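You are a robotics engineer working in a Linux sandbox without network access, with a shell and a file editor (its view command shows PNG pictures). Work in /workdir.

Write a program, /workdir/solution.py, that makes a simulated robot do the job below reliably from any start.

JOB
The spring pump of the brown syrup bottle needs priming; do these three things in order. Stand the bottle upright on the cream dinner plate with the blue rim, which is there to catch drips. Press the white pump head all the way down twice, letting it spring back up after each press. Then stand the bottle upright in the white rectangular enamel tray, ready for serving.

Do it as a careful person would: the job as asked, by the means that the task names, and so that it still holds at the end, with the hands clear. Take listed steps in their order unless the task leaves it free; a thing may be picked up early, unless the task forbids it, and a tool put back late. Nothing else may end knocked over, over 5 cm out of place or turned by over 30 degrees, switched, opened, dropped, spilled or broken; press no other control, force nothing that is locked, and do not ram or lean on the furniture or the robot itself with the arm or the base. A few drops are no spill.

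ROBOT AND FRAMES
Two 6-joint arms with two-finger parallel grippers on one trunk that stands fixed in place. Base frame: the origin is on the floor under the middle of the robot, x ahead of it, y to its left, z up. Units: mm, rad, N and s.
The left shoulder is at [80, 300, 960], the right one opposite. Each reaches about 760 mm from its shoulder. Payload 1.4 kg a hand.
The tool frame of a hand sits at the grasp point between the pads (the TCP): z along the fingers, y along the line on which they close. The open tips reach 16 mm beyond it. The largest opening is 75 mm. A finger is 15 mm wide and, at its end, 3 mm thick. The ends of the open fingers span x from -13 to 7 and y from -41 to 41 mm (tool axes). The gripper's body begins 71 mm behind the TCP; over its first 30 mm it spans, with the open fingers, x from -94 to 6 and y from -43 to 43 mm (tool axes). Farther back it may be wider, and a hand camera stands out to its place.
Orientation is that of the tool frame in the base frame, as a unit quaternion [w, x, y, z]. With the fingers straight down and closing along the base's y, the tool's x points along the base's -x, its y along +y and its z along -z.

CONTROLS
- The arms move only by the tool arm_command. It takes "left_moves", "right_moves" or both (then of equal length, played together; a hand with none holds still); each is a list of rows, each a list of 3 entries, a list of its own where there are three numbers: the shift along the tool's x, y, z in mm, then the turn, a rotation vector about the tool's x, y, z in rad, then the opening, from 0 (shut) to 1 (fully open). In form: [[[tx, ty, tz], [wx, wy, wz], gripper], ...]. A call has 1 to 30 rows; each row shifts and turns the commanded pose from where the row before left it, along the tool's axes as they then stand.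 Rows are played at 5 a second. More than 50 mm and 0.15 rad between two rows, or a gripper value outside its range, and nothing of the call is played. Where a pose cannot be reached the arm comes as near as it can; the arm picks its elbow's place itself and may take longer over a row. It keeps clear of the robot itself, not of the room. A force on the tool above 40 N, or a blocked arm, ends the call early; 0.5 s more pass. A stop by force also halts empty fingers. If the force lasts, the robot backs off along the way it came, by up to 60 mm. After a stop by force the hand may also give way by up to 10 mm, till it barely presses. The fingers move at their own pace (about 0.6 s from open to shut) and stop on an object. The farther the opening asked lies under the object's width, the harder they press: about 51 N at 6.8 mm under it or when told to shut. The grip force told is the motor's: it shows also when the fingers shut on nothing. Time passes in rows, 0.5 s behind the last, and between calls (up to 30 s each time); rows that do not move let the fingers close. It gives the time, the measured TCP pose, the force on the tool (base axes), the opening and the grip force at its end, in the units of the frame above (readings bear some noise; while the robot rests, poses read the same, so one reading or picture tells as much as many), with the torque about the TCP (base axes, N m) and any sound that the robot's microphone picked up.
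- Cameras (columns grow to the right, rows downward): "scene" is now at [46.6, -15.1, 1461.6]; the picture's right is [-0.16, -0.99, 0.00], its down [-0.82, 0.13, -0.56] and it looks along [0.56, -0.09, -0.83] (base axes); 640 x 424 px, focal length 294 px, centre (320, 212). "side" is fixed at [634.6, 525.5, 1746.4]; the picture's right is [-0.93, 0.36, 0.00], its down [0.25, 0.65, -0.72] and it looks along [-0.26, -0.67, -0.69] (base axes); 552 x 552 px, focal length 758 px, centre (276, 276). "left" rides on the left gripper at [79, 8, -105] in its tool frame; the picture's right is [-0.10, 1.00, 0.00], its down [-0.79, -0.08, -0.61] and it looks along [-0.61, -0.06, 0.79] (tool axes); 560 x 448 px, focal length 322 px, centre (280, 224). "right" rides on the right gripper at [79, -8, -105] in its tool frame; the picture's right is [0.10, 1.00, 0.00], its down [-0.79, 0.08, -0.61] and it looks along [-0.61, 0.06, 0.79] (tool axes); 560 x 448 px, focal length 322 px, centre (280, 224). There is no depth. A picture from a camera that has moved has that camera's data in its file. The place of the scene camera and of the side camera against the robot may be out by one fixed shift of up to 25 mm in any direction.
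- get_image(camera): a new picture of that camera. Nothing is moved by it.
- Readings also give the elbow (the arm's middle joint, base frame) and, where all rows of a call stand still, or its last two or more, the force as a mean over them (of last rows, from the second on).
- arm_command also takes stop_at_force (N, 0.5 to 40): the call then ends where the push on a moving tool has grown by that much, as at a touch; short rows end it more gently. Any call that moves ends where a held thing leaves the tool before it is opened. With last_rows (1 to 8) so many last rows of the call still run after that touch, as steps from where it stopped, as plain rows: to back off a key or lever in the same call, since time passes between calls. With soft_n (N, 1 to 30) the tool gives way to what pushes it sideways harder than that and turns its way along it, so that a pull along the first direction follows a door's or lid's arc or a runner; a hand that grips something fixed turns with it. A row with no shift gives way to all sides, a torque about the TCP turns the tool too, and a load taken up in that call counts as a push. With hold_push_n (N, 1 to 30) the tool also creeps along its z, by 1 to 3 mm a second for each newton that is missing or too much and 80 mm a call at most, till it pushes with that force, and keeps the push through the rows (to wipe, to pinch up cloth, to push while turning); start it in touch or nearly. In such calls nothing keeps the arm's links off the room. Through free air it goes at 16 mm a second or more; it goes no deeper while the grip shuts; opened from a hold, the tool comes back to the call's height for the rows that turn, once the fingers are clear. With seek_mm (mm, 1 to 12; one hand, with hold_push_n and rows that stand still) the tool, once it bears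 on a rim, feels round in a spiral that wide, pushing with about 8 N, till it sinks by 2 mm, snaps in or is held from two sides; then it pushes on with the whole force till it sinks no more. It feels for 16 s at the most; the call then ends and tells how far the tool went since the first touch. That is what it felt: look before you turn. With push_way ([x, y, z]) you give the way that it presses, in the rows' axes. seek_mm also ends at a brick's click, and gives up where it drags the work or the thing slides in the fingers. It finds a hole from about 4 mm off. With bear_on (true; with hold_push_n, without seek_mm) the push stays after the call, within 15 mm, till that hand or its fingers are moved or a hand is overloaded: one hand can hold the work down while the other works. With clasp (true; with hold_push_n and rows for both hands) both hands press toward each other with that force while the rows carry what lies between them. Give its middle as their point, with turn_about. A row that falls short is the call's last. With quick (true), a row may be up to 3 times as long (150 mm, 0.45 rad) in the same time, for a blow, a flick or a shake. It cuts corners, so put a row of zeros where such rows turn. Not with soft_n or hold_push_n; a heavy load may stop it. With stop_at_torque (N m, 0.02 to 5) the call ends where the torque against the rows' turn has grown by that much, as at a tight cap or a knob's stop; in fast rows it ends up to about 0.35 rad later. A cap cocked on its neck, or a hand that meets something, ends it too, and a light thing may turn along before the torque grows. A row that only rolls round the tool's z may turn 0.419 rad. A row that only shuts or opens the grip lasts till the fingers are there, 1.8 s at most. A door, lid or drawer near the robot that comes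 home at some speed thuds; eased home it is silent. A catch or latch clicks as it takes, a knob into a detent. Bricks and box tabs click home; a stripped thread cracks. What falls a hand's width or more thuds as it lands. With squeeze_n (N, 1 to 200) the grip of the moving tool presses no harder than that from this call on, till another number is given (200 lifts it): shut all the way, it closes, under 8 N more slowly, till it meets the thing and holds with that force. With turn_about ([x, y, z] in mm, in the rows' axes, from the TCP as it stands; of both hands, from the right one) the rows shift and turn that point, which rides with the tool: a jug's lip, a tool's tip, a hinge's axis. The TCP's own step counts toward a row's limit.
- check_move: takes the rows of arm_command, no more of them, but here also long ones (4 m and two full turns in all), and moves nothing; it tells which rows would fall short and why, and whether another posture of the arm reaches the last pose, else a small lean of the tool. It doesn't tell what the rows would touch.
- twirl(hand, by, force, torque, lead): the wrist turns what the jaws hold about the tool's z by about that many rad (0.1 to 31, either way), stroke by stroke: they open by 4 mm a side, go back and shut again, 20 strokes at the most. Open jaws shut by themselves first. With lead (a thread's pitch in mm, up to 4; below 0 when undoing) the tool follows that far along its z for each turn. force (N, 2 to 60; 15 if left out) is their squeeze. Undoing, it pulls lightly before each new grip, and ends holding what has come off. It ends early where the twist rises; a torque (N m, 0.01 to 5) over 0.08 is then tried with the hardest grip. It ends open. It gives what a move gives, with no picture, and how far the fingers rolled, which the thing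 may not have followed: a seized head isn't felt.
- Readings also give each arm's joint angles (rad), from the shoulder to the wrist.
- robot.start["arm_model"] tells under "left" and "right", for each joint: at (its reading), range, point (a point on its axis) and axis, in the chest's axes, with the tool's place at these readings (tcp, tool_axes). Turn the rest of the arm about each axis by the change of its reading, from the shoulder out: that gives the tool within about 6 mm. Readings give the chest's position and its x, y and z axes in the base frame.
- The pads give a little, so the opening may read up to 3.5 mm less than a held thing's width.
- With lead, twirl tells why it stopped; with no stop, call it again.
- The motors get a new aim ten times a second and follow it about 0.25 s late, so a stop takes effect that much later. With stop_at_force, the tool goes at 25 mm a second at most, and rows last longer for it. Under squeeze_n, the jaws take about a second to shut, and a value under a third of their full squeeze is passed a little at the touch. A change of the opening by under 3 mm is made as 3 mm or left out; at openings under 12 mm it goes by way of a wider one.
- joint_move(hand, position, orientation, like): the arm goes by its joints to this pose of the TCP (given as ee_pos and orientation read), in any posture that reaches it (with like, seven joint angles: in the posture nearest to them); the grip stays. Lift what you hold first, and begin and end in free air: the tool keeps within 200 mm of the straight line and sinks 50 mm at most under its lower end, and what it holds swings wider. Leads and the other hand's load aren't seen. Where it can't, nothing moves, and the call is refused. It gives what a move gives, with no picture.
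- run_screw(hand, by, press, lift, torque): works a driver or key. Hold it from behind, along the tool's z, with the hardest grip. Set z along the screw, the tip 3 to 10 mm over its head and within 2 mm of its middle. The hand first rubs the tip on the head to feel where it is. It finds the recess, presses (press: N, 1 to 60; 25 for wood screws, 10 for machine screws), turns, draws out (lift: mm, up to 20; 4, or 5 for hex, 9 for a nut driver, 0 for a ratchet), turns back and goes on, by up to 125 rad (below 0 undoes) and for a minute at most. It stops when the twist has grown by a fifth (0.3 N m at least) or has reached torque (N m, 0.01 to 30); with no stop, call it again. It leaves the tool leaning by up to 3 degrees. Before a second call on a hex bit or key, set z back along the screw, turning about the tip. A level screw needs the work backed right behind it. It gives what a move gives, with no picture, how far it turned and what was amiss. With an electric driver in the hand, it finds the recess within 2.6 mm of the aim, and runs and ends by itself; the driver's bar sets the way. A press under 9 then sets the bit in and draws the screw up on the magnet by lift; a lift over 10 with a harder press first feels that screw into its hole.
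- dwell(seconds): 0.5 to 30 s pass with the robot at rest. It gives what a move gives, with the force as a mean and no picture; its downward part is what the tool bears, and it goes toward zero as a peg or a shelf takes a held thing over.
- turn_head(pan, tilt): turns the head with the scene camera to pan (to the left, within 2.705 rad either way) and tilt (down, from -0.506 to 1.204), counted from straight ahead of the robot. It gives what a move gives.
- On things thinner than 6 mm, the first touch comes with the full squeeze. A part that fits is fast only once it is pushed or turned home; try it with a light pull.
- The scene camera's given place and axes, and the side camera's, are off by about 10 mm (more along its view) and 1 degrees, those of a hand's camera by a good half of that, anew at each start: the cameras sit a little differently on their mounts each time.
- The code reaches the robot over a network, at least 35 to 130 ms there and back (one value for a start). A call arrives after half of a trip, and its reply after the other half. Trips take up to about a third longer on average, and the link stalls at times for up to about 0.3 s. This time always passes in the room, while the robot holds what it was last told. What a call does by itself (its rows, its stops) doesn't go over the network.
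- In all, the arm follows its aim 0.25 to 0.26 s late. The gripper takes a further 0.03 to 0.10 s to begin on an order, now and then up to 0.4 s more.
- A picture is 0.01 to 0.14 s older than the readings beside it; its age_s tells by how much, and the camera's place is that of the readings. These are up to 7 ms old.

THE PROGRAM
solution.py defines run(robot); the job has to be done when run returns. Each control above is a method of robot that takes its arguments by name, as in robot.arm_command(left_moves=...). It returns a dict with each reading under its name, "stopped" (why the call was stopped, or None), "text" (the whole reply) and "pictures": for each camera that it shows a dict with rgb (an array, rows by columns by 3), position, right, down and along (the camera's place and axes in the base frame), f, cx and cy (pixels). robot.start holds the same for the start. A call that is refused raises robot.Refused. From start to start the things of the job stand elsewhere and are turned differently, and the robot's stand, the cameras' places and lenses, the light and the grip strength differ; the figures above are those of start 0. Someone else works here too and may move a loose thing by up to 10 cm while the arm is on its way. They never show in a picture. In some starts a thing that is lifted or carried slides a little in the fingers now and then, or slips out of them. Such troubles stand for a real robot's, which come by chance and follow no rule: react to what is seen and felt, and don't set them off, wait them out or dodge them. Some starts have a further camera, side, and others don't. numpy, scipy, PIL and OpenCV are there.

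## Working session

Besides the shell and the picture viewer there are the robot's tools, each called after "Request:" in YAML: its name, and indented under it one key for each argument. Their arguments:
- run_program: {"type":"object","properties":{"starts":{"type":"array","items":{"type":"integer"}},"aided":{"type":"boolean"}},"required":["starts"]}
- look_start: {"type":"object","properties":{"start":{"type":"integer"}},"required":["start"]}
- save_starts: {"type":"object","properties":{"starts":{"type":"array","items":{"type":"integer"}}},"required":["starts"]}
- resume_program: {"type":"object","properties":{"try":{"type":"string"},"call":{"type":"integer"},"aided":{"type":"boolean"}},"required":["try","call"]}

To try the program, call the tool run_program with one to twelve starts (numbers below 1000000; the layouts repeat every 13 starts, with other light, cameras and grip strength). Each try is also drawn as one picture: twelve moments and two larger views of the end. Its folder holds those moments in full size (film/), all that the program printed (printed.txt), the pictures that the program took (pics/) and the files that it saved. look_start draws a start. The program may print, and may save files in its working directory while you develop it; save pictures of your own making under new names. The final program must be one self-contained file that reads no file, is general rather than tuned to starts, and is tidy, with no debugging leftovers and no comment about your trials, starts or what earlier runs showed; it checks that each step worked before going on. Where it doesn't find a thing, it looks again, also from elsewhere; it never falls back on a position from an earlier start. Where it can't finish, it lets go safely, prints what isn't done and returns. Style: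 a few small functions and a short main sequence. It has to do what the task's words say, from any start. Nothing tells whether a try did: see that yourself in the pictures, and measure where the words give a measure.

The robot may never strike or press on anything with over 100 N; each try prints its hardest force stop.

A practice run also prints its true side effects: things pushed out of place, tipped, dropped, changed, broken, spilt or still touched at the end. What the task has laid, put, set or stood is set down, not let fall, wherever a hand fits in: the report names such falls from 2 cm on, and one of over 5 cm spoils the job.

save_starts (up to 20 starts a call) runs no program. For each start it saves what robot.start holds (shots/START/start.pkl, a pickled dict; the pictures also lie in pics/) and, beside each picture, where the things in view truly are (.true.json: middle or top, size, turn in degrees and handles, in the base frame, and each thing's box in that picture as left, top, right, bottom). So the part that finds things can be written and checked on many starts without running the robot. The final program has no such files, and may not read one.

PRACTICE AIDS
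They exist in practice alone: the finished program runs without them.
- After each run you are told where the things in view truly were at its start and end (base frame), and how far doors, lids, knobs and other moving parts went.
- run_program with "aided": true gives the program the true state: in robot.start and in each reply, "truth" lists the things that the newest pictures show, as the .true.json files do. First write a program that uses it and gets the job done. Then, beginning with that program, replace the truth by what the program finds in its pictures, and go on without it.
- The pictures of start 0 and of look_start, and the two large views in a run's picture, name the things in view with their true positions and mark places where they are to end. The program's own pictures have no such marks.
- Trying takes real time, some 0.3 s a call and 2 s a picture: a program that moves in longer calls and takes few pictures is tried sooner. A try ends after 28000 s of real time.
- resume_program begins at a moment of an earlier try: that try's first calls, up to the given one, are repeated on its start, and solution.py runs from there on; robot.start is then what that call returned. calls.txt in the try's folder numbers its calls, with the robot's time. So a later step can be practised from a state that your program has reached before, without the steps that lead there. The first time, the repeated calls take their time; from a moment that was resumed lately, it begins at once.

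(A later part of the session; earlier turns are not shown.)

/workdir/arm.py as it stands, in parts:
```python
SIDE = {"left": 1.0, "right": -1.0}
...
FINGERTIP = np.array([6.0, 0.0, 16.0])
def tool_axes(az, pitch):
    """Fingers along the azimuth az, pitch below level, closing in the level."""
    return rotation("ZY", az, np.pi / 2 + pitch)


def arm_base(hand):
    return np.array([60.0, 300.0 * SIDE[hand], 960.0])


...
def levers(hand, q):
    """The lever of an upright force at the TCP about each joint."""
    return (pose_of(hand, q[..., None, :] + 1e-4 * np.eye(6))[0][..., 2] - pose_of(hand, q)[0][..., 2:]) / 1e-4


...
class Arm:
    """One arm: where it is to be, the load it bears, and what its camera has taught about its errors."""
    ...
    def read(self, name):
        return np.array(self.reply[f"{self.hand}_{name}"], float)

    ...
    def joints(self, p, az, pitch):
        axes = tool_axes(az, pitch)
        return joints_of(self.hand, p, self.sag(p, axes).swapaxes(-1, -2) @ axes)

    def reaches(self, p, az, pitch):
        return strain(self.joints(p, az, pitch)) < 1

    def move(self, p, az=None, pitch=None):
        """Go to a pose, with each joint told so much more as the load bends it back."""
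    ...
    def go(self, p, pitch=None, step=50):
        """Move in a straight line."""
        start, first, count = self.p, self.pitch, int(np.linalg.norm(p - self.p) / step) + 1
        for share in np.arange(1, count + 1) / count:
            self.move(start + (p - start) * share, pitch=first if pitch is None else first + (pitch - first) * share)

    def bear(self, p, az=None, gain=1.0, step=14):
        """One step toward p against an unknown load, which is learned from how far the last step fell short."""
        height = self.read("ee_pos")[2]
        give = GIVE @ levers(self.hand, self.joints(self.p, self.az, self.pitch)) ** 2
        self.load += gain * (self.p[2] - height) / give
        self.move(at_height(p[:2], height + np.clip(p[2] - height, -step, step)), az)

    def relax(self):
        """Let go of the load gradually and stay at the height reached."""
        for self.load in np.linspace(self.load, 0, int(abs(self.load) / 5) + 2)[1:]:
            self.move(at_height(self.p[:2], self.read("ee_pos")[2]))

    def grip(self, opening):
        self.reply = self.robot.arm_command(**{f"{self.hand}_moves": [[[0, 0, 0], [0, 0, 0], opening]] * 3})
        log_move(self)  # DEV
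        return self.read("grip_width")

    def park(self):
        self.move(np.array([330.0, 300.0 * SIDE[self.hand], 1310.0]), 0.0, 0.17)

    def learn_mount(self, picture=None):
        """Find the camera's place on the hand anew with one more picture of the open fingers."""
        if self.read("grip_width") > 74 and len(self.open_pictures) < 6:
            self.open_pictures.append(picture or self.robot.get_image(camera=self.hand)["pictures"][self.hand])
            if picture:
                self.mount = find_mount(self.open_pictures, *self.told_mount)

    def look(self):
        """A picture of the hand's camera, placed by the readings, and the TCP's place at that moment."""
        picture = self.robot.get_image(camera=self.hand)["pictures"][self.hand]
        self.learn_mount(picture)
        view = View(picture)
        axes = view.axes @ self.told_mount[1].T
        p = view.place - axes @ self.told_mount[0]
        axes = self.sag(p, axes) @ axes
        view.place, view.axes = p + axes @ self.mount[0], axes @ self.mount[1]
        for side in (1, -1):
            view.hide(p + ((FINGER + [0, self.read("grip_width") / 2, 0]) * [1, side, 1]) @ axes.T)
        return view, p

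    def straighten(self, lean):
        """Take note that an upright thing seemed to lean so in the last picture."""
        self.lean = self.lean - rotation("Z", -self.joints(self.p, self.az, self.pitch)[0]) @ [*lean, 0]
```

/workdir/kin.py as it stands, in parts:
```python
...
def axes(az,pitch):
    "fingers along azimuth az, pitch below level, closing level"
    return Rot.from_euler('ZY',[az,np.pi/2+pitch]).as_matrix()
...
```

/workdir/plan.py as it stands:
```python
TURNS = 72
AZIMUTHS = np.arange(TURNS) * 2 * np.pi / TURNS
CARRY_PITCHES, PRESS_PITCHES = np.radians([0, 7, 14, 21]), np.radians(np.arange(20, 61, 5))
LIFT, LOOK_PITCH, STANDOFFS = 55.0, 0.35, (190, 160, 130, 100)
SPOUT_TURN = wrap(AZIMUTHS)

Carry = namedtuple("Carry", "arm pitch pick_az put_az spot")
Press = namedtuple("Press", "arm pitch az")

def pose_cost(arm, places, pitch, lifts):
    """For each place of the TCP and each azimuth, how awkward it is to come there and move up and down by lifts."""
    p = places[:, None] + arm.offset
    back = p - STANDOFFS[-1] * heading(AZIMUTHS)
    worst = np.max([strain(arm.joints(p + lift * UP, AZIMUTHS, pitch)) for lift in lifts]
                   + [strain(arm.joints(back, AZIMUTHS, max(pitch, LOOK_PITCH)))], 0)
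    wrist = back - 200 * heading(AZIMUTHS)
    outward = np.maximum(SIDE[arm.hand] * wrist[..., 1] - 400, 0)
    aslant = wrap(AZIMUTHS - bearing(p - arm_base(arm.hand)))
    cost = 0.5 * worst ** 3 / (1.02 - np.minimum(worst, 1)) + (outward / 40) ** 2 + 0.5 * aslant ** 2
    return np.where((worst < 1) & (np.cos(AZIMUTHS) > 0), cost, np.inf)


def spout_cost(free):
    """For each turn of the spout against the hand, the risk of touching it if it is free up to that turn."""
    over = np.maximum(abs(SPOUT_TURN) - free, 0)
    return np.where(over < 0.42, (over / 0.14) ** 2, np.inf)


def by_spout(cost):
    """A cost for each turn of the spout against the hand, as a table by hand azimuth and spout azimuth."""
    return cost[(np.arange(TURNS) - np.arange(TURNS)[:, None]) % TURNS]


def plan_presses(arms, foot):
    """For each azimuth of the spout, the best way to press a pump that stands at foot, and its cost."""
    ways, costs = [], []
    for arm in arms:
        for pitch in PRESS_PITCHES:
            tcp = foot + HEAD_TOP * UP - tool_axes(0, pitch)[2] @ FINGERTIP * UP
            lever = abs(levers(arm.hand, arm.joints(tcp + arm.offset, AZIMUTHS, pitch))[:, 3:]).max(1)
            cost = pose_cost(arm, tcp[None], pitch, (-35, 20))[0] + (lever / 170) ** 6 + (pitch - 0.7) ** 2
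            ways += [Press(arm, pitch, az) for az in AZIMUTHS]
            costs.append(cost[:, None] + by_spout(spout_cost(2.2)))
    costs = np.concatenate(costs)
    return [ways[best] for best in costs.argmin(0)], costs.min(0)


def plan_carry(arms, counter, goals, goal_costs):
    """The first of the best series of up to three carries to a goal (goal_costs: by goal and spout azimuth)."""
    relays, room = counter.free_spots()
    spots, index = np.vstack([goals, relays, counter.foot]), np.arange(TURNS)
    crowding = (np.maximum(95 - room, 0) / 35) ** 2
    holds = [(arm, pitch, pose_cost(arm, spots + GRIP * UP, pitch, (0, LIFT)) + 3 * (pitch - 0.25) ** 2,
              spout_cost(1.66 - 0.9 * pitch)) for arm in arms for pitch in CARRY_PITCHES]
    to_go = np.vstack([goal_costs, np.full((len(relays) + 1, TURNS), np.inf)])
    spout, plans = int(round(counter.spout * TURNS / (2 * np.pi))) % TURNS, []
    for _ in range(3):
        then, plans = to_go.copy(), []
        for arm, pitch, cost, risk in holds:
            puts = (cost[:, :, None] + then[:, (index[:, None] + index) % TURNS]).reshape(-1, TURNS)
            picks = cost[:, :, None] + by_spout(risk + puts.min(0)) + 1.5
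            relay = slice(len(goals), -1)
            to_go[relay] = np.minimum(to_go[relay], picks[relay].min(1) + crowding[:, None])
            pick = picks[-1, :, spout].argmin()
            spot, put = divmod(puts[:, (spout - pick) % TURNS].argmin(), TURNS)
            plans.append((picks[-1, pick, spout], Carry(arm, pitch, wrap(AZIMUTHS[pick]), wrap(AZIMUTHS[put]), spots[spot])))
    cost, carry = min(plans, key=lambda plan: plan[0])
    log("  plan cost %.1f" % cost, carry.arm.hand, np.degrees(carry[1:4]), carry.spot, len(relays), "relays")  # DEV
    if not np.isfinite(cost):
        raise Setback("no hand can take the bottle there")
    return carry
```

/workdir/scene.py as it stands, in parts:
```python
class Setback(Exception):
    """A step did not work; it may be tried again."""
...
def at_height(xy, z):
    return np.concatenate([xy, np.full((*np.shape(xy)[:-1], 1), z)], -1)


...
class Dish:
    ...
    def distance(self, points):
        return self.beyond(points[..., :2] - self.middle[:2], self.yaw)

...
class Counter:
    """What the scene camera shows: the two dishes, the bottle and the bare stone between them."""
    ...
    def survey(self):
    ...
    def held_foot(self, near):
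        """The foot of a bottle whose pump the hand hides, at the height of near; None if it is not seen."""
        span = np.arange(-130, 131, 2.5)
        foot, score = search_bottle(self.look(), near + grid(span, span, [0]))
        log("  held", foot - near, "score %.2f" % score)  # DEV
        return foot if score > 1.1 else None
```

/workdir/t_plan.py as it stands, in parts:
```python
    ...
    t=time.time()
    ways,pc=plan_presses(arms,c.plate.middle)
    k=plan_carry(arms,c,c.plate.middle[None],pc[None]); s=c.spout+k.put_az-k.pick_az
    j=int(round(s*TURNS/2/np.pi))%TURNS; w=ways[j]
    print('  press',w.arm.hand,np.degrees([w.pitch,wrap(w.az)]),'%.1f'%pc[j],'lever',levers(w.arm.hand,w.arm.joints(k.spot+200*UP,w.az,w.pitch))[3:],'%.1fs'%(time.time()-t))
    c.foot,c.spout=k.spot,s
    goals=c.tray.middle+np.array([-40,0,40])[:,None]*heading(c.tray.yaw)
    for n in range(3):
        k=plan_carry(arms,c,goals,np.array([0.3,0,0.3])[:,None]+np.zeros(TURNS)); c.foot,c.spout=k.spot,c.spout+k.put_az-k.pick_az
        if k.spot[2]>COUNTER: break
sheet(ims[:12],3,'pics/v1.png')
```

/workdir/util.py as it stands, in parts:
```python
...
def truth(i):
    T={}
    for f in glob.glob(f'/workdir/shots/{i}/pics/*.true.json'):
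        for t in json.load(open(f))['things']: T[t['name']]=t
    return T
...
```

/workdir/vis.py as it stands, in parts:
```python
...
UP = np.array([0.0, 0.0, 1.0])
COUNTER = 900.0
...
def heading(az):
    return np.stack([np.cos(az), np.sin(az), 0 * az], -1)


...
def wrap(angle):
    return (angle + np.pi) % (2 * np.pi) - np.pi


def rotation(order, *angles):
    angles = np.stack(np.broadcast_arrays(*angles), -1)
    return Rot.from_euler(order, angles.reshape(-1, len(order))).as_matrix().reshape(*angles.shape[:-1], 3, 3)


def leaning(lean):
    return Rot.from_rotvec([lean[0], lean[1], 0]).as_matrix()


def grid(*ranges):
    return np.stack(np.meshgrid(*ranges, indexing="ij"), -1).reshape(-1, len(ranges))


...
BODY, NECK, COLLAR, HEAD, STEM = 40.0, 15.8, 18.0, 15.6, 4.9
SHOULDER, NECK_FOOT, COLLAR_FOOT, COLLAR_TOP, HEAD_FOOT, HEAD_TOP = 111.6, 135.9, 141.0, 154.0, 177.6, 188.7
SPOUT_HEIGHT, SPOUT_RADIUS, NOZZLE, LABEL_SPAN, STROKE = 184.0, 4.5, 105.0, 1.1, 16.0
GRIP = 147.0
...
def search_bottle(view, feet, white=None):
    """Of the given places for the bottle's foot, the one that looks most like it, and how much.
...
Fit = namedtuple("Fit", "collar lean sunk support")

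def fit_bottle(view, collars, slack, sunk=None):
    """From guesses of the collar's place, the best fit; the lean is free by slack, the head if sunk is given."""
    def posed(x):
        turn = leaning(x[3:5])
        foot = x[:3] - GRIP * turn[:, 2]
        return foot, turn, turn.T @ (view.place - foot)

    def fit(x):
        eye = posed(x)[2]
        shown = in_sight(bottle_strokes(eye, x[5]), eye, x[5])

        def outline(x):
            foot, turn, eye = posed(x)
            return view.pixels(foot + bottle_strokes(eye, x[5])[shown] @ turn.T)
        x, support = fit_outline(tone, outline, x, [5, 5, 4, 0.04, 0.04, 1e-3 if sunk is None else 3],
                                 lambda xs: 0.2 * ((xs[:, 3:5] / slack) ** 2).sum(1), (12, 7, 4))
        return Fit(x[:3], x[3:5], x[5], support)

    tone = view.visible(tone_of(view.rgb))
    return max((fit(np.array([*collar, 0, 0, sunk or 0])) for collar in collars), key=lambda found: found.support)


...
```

View /workdir/pics/v1.png

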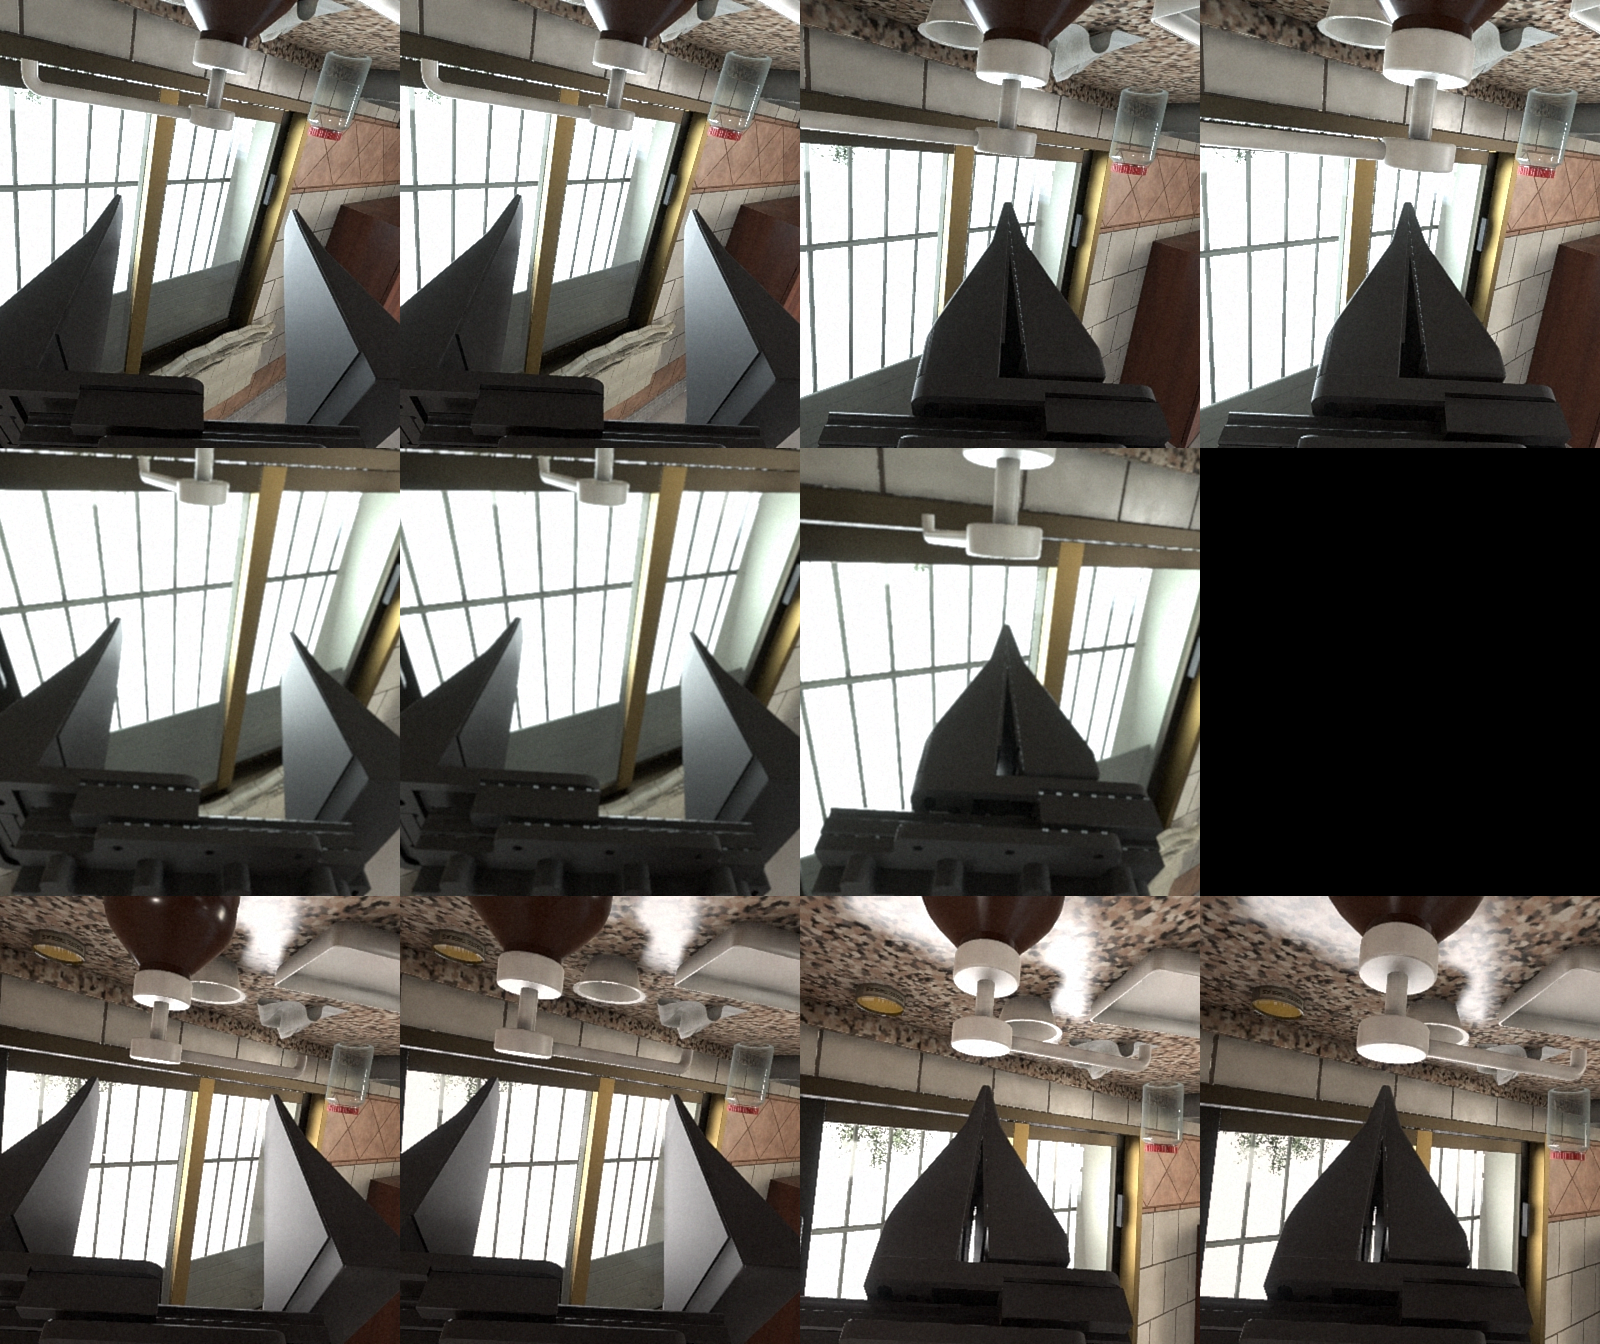

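```bash
cd /workdir; python3 - <<'E'
s=open('vis.py').read()
s=s.replace('''def fit_bottle(view, collars, slack, sunk=None):
    """From guesses of the collar's place, the best fit; the lean is free by slack, the head if sunk is given."""''','''def fit_bottle(view, collars, slack, lean=(0, 0), sunk=None):
    """From guesses of the collar's place, the best fit; the lean is free by slack, the head if sunk is given."""''')
s=s.replace("lambda xs: 0.2 * ((xs[:, 3:5] / slack) ** 2).sum(1), (12, 7, 4))","lambda xs: 0.2 * (((xs[:, 3:5] - lean) / slack) ** 2).sum(1), (12, 7, 4))")
s=s.replace("np.array([*collar, 0, 0, sunk or 0])","np.array([*collar, *lean, sunk or 0])")
open('vis.py','w').write(s)
s=open('arm.py').read()
s=s.replace('''and the TCP's place at that moment."""''','''and the hand's pose at that moment."""''').replace("        return view, p\n","        return view, p, axes\n")
open('arm.py','w').write(s)
s=open('plan.py').read()
a=s.index('def plan_presses'); b=s.index('def plan_carry')
s=s[:a]+'''def plan_presses(arms, feet):
    """The ways to press a pump, and their costs by way, by place of the bottle and by azimuth of the spout."""
    ways, costs = [], []
    for arm in arms:
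        for pitch in PRESS_PITCHES:
            tcp = feet + (HEAD_TOP - tool_axes(0, pitch)[2] @ FINGERTIP) * UP
            lever = abs(levers(arm.hand, arm.joints(tcp[:, None] + arm.offset, AZIMUTHS, pitch))[..., 3:]).max(-1)
            cost = pose_cost(arm, tcp, pitch, (-35, 12)) + (lever / 175) ** 6 + 3 * (pitch - 0.7) ** 2
            ways += [Press(arm, pitch, wrap(az)) for az in AZIMUTHS]
            costs.append((cost[:, :, None] + by_spout(spout_cost(2.2))).swapaxes(0, 1))
    return ways, np.concatenate(costs)


def plan_press(arms, counter):
    ways, costs = plan_presses(arms, counter.foot[None])
    costs = costs[:, 0, turn_index(counter.spout)]
    way = ways[costs.argmin()]
    log("  press plan cost %.1f" % costs.min(), way.arm.hand, np.degrees(way[1:]))  # DEV
    if not np.isfinite(costs.min()):
        raise Setback("no hand reaches the pump head")
    return way


def plate_goals(arms, plate):
    """Places off the plate's middle, each for the spout's azimuths that bring the nozzle over the plate."""
    sides = AZIMUTHS[::4]
    feet = plate.middle - OFF_MIDDLE * heading(sides)
    far = np.min([np.linalg.norm(feet - arm_base(arm.hand), axis=1) for arm in arms], 0)
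    costs = np.minimum(plan_presses(arms, feet)[1].min(0), far[:, None] / 20)
    return feet, np.where(abs(wrap(AZIMUTHS - sides[:, None])) < 0.2, costs, np.inf)


def tray_goals(arms, tray):
    along = np.array([-40.0, -20, 0, 20, 40])[:, None]
    return tray.middle + along * heading(tray.yaw), (along / 50) ** 2 + np.zeros(TURNS)


'''+s[b:]
s=s.replace("np.radians(np.arange(20, 61, 5))","np.radians([10, 15, 20, 25, 30, 37, 45, 53])")
s=s.replace("SPOUT_TURN = wrap(AZIMUTHS)\n","OFF_MIDDLE = 17.0\n").replace("abs(SPOUT_TURN)","abs(wrap(AZIMUTHS))")
s=s.replace('''def pose_cost(''','''def turn_index(az):
    return int(round(az * TURNS / (2 * np.pi))) % TURNS


def pose_cost(''')
s=s.replace("spout, plans = int(round(counter.spout * TURNS / (2 * np.pi))) % TURNS, []","spout = turn_index(counter.spout)")
s=s.replace("cost = 0.5 * worst ** 3 / (1.02 - np.minimum(worst, 1))","cost = worst ** 3 / (1.1 - np.minimum(worst, 1))")
open('plan.py','w').write(s)
E
cat > job.py <<'E'


def sight(arm, last, slack, sunk=None, wide=40):
    """The bottle near where it last was, and the way from the TCP to its collar in upright axes."""
    view, tcp, _ = arm.look()
    fit = first = fit_bottle(view, [last.collar], slack, last.lean, sunk)
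    if wide > 40 or fit.support < 0.55:
        offsets = grid(np.arange(-wide, wide + 1, 6.0), np.arange(-wide, wide + 1, 3.5), np.arange(-45, 46, 3.0))
        foot, score = search_bottle(view, last.collar - GRIP * UP + offsets @ rotation("Z", arm.az).T, 90)
        ray = foot + GRIP * UP - view.place
        other = fit_bottle(view, [view.place + k * ray for k in (0.8, 0.87, 0.93, 1, 1.08, 1.16)], slack, last.lean, sunk)
        fit = other if other.support > fit.support + 0.03 else fit
    log_sight(arm, view, tcp, last, first, fit)  # DEV
    if fit.support < 0.45:
        raise Setback("the hand's camera does not make out the bottle")
    return fit, leaning(fit.lean).T @ (fit.collar - tcp)


def face_bottle(arm, counter, az, pitch):
    """Bring the open hand down in front of the bottle and find it there; gives the way to its collar."""
    collar, pitch = counter.foot + GRIP * UP + arm.offset, max(pitch, LOOK_PITCH)
    stands = [collar - back * heading(az) + 10 * UP for back in STANDOFFS]
    stand = next((p for p in stands if arm.reaches(p, az, pitch) and arm.reaches(p + 90 * UP, az, pitch)), stands[-1])
    arm.learn_mount()
    arm.move(stand + 90 * UP, az, pitch)
    arm.learn_mount()
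    arm.go(stand)
    fit, way = sight(arm, Fit(collar, np.zeros(2), 0, 0), 0.08, wide=110)
    arm.straighten(fit.lean)
    collar = arm.read("ee_pos") + way
    seen = counter.held_foot(counter.foot)
    offset = collar - GRIP * UP - counter.foot
    log("  offset", offset)  # DEV
    if np.linalg.norm(offset[:2]) > 70 or (seen is not None and np.linalg.norm(seen - counter.foot) > 25):
        raise Setback("the bottle has been moved")
    arm.offset = offset
    return way


def close_in(arm, way, goal, pitch, stations=(65, 25)):
    """Steer the TCP by its camera to the place goal from the collar, stopping short by stations on the way."""
    for station in (*stations, *[0] * 6):
        last = Fit(arm.read("ee_pos") + way, np.zeros(2), 0, 0)
        arm.go(arm.p + way + goal - station * heading(arm.az), pitch, 40)
        fit, way = sight(arm, last, 0.03)
        if np.linalg.norm(fit.collar - last.collar) > max(16, 0.6 * station):
            raise Setback("the bottle has been moved")
        if station == 65 and goal[2] == 0:
            arm.straighten(fit.lean)
        if station == 0 and np.linalg.norm(way + goal) < 3.5:
            break
    if np.linalg.norm(way + goal) > 7:
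        raise Setback("the hand does not settle at the bottle")
    return fit


def withdraw(arm):
    """Set down what is held, let go, draw the hand back and up, and park it."""
    if arm.load > 0:
        set_down(arm)
    arm.relax()
    if arm.grip(0.75) > 0:
        arm.grip(1)
    for shift in [-40 * heading(arm.az) + 4 * UP] * 3 + [45 * UP] * 2:
        if arm.reaches(arm.p + shift, arm.az, arm.pitch):
            arm.move(arm.p + shift)
    arm.park()


def check_hold(arm):
    if arm.read("grip_width") < 6:
        arm.load = 0.0
        raise Setback("the bottle slipped out of the hand")


def lift(arm, height):
    for _ in range(25):
        arm.bear(at_height(arm.p[:2], height))
        check_hold(arm)
        if arm.read("ee_pos")[2] > height - 4:
            return
        if arm.load > 12:
            break
    raise Setback("the bottle does not come up")


def travel(arm, p, az):
    start, first = arm.p, arm.az
    count = int(max(np.linalg.norm((p - start)[:2]) / 30, abs(az - first) / 0.12)) + 1
    for share in np.arange(1, count + 1) / count:
        arm.bear(at_height((start + (p - start) * share)[:2], p[2]), first + (az - first) * share, 0.5)
        check_hold(arm)


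def set_down(arm):
    """Lower the bottle until the hand no longer bears it."""
    for _ in range(30):
        if arm.load < 0.8:
            return arm.relax()
        arm.bear(arm.p - 50 * UP)
    raise Setback("the bottle does not come to stand")


def move_bottle(counter, carry):
    arm = carry.arm
    way = face_bottle(arm, counter, carry.pick_az, carry.pitch)
    for spot, az in ((counter.foot, carry.pick_az), (carry.spot, carry.put_az)):
        if not arm.reaches(spot + arm.offset + (GRIP + LIFT) * UP, az, carry.pitch):
            raise Setback("the planned carry is out of reach")
    close_in(arm, way, np.zeros(3), carry.pitch)
    if abs(arm.grip(0) - 2 * COLLAR + 1) > 3:
        raise Setback("the fingers missed the collar")
    height = arm.read("ee_pos")[2] + COUNTER + LIFT - counter.foot[2]
    target = at_height((arm.p + carry.spot - counter.foot)[:2], height)
    lift(arm, height)
    travel(arm, target, carry.put_az)
    log_true(counter.robot, "hover", carry.spot)  # DEV
    counter.held_foot(at_height(carry.spot[:2], COUNTER + LIFT))
    set_down(arm)
    log_true(counter.robot, "down", carry.spot)  # DEV
    counter.held_foot(carry.spot)


def stroke(arm, fit):
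    """Press the pump head harder and harder until the camera sees it at its stop, then let it up."""
    above, sunk, bottom = arm.p, 0.0, None
    while bottom is None or arm.load > bottom - 2.5:
        if arm.load < -30:
            raise Setback("the pump head does not go down")
        arm.bear(arm.p - 50 * UP, step=18)
        if arm.load < -3:
            fit, way = sight(arm, fit, 0.03, sunk)
            sunk = fit.sunk
            if bottom is None and sunk > STROKE - 1.5:
                bottom = arm.load
    arm.relax()
    arm.go(above)


def prime(arms, counter, strokes):
    arm, pitch, az = plan_press(arms, counter)
    try:
        way = face_bottle(arm, counter, az, pitch)
        arm.grip(0)
        goal = (HEAD_TOP - GRIP + 8) * UP + 2 * heading(az) - tool_axes(az, pitch) @ FINGERTIP
        fit = close_in(arm, way, goal, pitch, (55,))
        while len(strokes) < 2:
            stroke(arm, fit)
            fit, way = sight(arm, fit, 0.03, 0.0)
            strokes.append(fit)
            if len(strokes) < 2:
                fit = close_in(arm, way, goal, pitch, ())
    finally:
        withdraw(arm)


def on_plate(counter):
    nozzle = counter.foot + NOZZLE * heading(counter.spout)
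    return counter.plate.distance(counter.foot) < -84 and counter.plate.distance(nozzle) < -12


def in_tray(counter):
    return counter.tray.distance(counter.foot) < -BODY - 18


def next_step(arms, counter, strokes):
    """Look, and do the one thing that is due; True when nothing is left."""
    counter.survey()
    if len(strokes) < 2 and on_plate(counter):
        prime(arms, counter, strokes)
    elif len(strokes) < 2 or not in_tray(counter):
        goals = plate_goals(arms, counter.plate) if len(strokes) < 2 else tray_goals(arms, counter.tray)
        carry = plan_carry(arms, counter, *goals)
        try:
            move_bottle(counter, carry)
        finally:
            withdraw(carry.arm)
    else:
        return True
    return False


def run(robot):
    dev_start(robot)  # DEV
    arms, counter, strokes = [Arm(robot, hand) for hand in SIDE], Counter(robot), []
    for arm in arms:
        arm.park()
    for _ in range(12):
        try:
            if next_step(arms, counter, strokes):
                return
        except Setback as setback:
            print(f"Trying again: {setback}.")
            log("SETBACK", setback)  # DEV
    print("Not done.")
E
cat > dev.py <<'E'


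import pickle, time
np.set_printoptions(precision=1, suppress=True, linewidth=200)
LOG = open("log.txt", "w")
KEPT = open("kept.pkl", "wb")
B = "cocoa syrup bottle"
TRUE, COUNT = {}, [0]
def log(*a):
    print(*a, file=LOG, flush=True)
def log_curve(s): pass
def keep(tag, item):
    pass
def dev_start(robot):
    def wrapped(name):
        f = getattr(robot, name)
        def g(**k):
            r = f(**k); COUNT[0] += 1
            if "truth" in r: TRUE.update({t["name"]: t for t in r["truth"]})
            return r
        setattr(robot, name, g)
    for name in ("joint_move", "arm_command", "get_image", "turn_head", "dwell"): wrapped(name)
def truth_text():
    if B not in TRUE: return ""
    t = TRUE[B]
    return "| true %s tilt %s yaw %s pump %s" % (t["centre"], t["tilt"], t["yaw"], TRUE.get("syrup pump", {}).get("now"))
def log_move(s):
    heard = [l for l in s.reply["text"].split("\n") if "sound" in l or "hear" in l]
    log("   ", COUNT[0], s.hand[0], "t", s.reply["clock"], "p", s.p, "az %.0f pi %.0f" % (np.degrees(s.az), np.degrees(s.pitch)), "err", s.read("ee_pos") - s.p, "load %.1f" % s.load,
        "w", s.read("grip_width"), s.reply["stopped"] or "", heard or "", truth_text())
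def log_sight(arm, view, tcp, last, first, fit):
    T = rotation("Z", -arm.az)
    log("  sight", COUNT[0], T @ leaning(fit.lean).T @ (fit.collar - tcp), "jump", T @ (fit.collar - last.collar), "lean", np.degrees(T[:2, :2] @ fit.lean), "sunk %.1f sup %.2f (first %.2f)" % (fit.sunk, fit.support, first.support), truth_text())
    pickle.dump(dict(n=COUNT[0], hand=arm.hand, az=arm.az, pitch=arm.pitch, load=arm.load, place=view.place, axes=view.axes, hidden=np.packbits(view.hidden), tcp=tcp, last=tuple(last), fit=tuple(fit), true=TRUE.get(B), pump=TRUE.get("syrup pump")), KEPT); KEPT.flush()
def log_survey(c):
    log("SURVEY", COUNT[0], "foot", c.foot, "spout %.0f" % np.degrees(c.spout), "plate", c.plate.middle, "tray", c.tray.middle, "rel plate", (c.foot - c.plate.middle)[:2], "rel tray", (c.foot - c.tray.middle)[:2])
    if B in TRUE and "dirty plate" in TRUE and "enamel tray" in TRUE:
        log("   true rel plate", np.subtract(TRUE[B]["centre"], TRUE["dirty plate"]["centre"])[:2], "rel tray", np.subtract(TRUE[B]["centre"], TRUE["enamel tray"]["centre"])[:2], truth_text())
def log_true(robot, tag, spot):
    log("  " + tag, "spot", spot)
E
cat > build.sh <<'E'
#!/bin/bash
cd /workdir
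if [ "$1" = final ]; then cat vis.py scene.py arm.py plan.py job.py | grep -v '# DEV' > solution.py; else cat vis.py dev.py scene.py arm.py plan.py job.py > solution.py; fi
python3 -m py_compile solution.py && wc -l solution.py
E
chmod +x build.sh; ./build.sh
python3 - <<'E'
s=open('t_plan.py').read()
s=s.replace('''    ways,pc=plan_presses(arms,c.plate.middle)
    k=plan_carry(arms,c,c.plate.middle[None],pc[None]); s=c.spout+k.put_az-k.pick_az
    j=int(round(s*TURNS/2/np.pi))%TURNS; w=ways[j]
    print('  press',w.arm.hand,np.degrees([w.pitch,wrap(w.az)]),'%.1f'%pc[j],'lever',levers(w.arm.hand,w.arm.joints(k.spot+200*UP,w.az,w.pitch))[3:],'%.1fs'%(time.time()-t))
    c.foot,c.spout=k.spot,s
    goals=c.tray.middle+np.array([-40,0,40])[:,None]*heading(c.tray.yaw)
''','''    for n in range(3):
        k=plan_carry(arms,c,*plate_goals(arms,c.plate)); c.foot,c.spout=k.spot,c.spout+k.put_az-k.pick_az
        for a in arms: a.offset=np.array([*(truth(i)['dirty plate']['centre'][:2]-c.plate.middle[:2]),10])
        if k.spot[2]>COUNTER: break
    w=plan_press(arms,c)
    print('     lever',levers(w.arm.hand,w.arm.joints(k.spot+w.arm.offset+200*UP,w.az,w.pitch))[3:],'%.1fs'%(time.time()-t))
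''').replace("k=plan_carry(arms,c,goals,np.array([0.3,0,0.3])[:,None]+np.zeros(TURNS))","k=plan_carry(arms,c,*tray_goals(arms,c.tray))")
open('t_plan.py','w').write(s)
E
python3 t_plan.py
```

```text
908 solution.py
0 None 0.7s foot [404.  -72.5 900. ] spout -164 plate [ 479.6 -395.7  905. ] tray [464.3  93.2 907. ]
  plan cost 4.6 left [ 14. -85.  20.] [400. 275. 900.] 308 relays
  plan cost 2.6 right [  0.  35. -15.] [ 482.5 -379.   905. ] 308 relays
  press plan cost 0.5 right [ 37. -40.]
     lever [-141.5   41.3    0. ] 1.4s
  plan cost 1.5 right [ 14. -30.  40.] [464.3  93.2 907. ] 308 relays
1 None 0.7s foot [510.3 -30.  900. ] spout -152 plate [ 577.2 -301.8  905. ] tray [506.  335.9 907. ]
  plan cost 4.7 left [ 14. -70. -15.] [ 450. -150.  900.] 135 relays
  plan cost 2.7 right [ 7. -5.  0.] [ 574.2 -285.1  905. ] 135 relays
  press plan cost 1.0 right [ 25. -35.]
     lever [-154.7   51.8    0. ] 1.0s
  plan cost 3.1 right [ 14. -10.  20.] [ 450. -150.  900.] 135 relays
  plan cost 1.5 left [ 14. -50.   0.] [506.  335.9 907. ] 135 relays
2 None 0.7s foot [491.   36.2 900. ] spout -70 plate [ 591.  -176.3  905. ] tray [486.3 443.1 907. ]
  plan cost 2.7 right [14. 10. 30.] [ 578.  -165.4  905. ] 253 relays
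  press plan cost 1.4 right [ 20. -25.]
     lever [-153.7   54.4    0. ] 0.7s
  plan cost 3.0 left [  0. -40.  20.] [486.3 443.1 907. ] 253 relays
3 None 0.7s foot [463.2  30.  900. ] spout 126 plate [ 567.2 -291.1  905. ] tray [452.1 297.6 907. ]
  plan cost 2.2 right [ 14.  45. -10.] [ 558.7 -305.9  905. ] 213 relays
  press plan cost 1.1 right [ 20. -40.]
     lever [-148.2   58.4    0. ] 0.6s
  plan cost 3.2 right [14. 20.  5.] [ 425. -125.  900.] 213 relays
  plan cost 1.6 left [ 14. -25.   0.] [452.1 297.6 907. ] 213 relays
4 None 0.7s foot [612.  -41.1 900. ] spout 0 plate [ 464.7 -322.1  905. ] tray [457.6 276.4 907. ]
  plan cost 1.8 right [14. 25. -5.] [ 451.7 -311.1  905. ] 331 relays
  press plan cost 0.3 right [ 45. -15.]
     lever [-131.9   21.7    0. ] 0.9s
  plan cost 2.7 right [ 0.  0. 55.] [428.3 249.2 907. ] 331 relays
5 None 0.7s foot [628.7  78.5 900. ] spout 62 plate [ 500. -260.  905.] tray [480.3 324.2 907. ]
  plan cost 2.3 right [ 0. 35.  5.] [ 484.  -265.8  905. ] 245 relays
  press plan cost 0.4 right [ 37. -25.]
     lever [-137.1   45.4    0. ] 0.7s
  plan cost 3.0 right [14. 10. 35.] [425.  75. 900.] 245 relays
  plan cost 1.5 left [ 14. -25.   5.] [480.3 324.2 907. ] 245 relays
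6 None 0.7s foot [634.3 -52.1 900. ] spout -180 plate [ 556.1 -270.2  905. ] tray [525.8 220.  907. ]
  plan cost 6.9 right [  0.  70. -20.] [ 553.1 -287.   905. ] 293 relays
  press plan cost 0.8 right [ 30. -35.]
     lever [-146.7   52.     0. ] 0.8s
  plan cost 2.1 right [ 7.  5. 45.] [521.2 200.5 907. ] 293 relays
7 None 0.7s foot [471.5 -36.  900. ] spout -6 plate [ 583.8 -329.1  905. ] tray [520.2 384.6 907. ]
  plan cost 2.3 right [14. 30.  5.] [ 567.8 -323.3  905. ] 172 relays
  press plan cost 0.9 right [ 30. -35.]
     lever [-152.7   47.1    0. ] 0.6s
  plan cost 3.1 right [14. -5. 15.] [ 450. -175.  900.] 172 relays
  plan cost 1.6 left [ 14. -50.  10.] [520.2 384.6 907. ] 172 relays
8 None 0.7s foot [ 422.6 -102.9  900. ] spout 106 plate [ 433.3 -332.   905. ] tray [468.5 245.6 907. ]
  plan cost 1.8 right [14. 30.  5.] [ 430.4 -348.7  905. ] 310 relays
  press plan cost 0.2 right [ 45. -25.]
     lever [-127.2   28.1    0. ] 0.8s
  plan cost 2.3 right [ 0. 10. 55.] [476.8 227.4 907. ] 310 relays
9 None 0.7s foot [442.2  49.4 900. ] spout -72 plate [ 433.  -273.9  905. ] tray [463.7 341.1 907. ]
  plan cost 2.0 right [ 7. 20. -5.] [ 436.  -257.2  905. ] 277 relays
  press plan cost 0.3 right [45. 20.]
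     lever [-133.5  -18.8    0. ] 0.8s
  plan cost 2.2 left [  0. -55.   5.] [463.7 341.1 907. ] 277 relays
10 None 0.7s foot [500.8  36.3 900. ] spout 136 plate [ 529.6 -314.3  905. ] tray [570.4 274.5 907. ]
  plan cost 2.0 right [ 14.  55. -10.] [ 521.1 -329.   905. ] 234 relays
  press plan cost 0.6 right [ 30. -40.]
     lever [-142.3   55.6    0. ] 0.7s
  plan cost 3.2 right [14. 10.  0.] [ 475. -100.  900.] 234 relays
  plan cost 1.6 left [ 14. -20.  -5.] [570.4 274.5 907. ] 234 relays
11 None 0.7s foot [576.9 -55.2 900. ] spout -24 plate [ 727.7 -310.6  905. ] tray [625.9 278.4 907. ]
  plan cost 6.0 right [ 7. 10.  5.] [ 711.7 -304.8  905. ] 163 relays
  press plan cost 2.6 right [ 10. -35.]
     lever [-178.3   28.5    0. ] 0.5s
  plan cost 3.5 right [14.  0. 20.] [ 550. -175.  900.] 163 relays
  plan cost 1.6 left [  7. -45.   0.] [625.9 278.4 907. ] 163 relays
12 None 0.7s foot [658.7  99.6 900. ] spout -64 plate [ 429.6 -147.   905. ] tray [465.8 212.4 907. ]
  plan cost 1.8 left [ 14. -20. -45.] [ 426.6 -130.3  905. ] 160 relays
  press plan cost 0.3 right [45. 10.]
     lever [-133.9   18.1    0. ] 0.6s
  plan cost 1.5 left [ 14. -50. -15.] [465.8 212.4 907. ] 160 relays
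```

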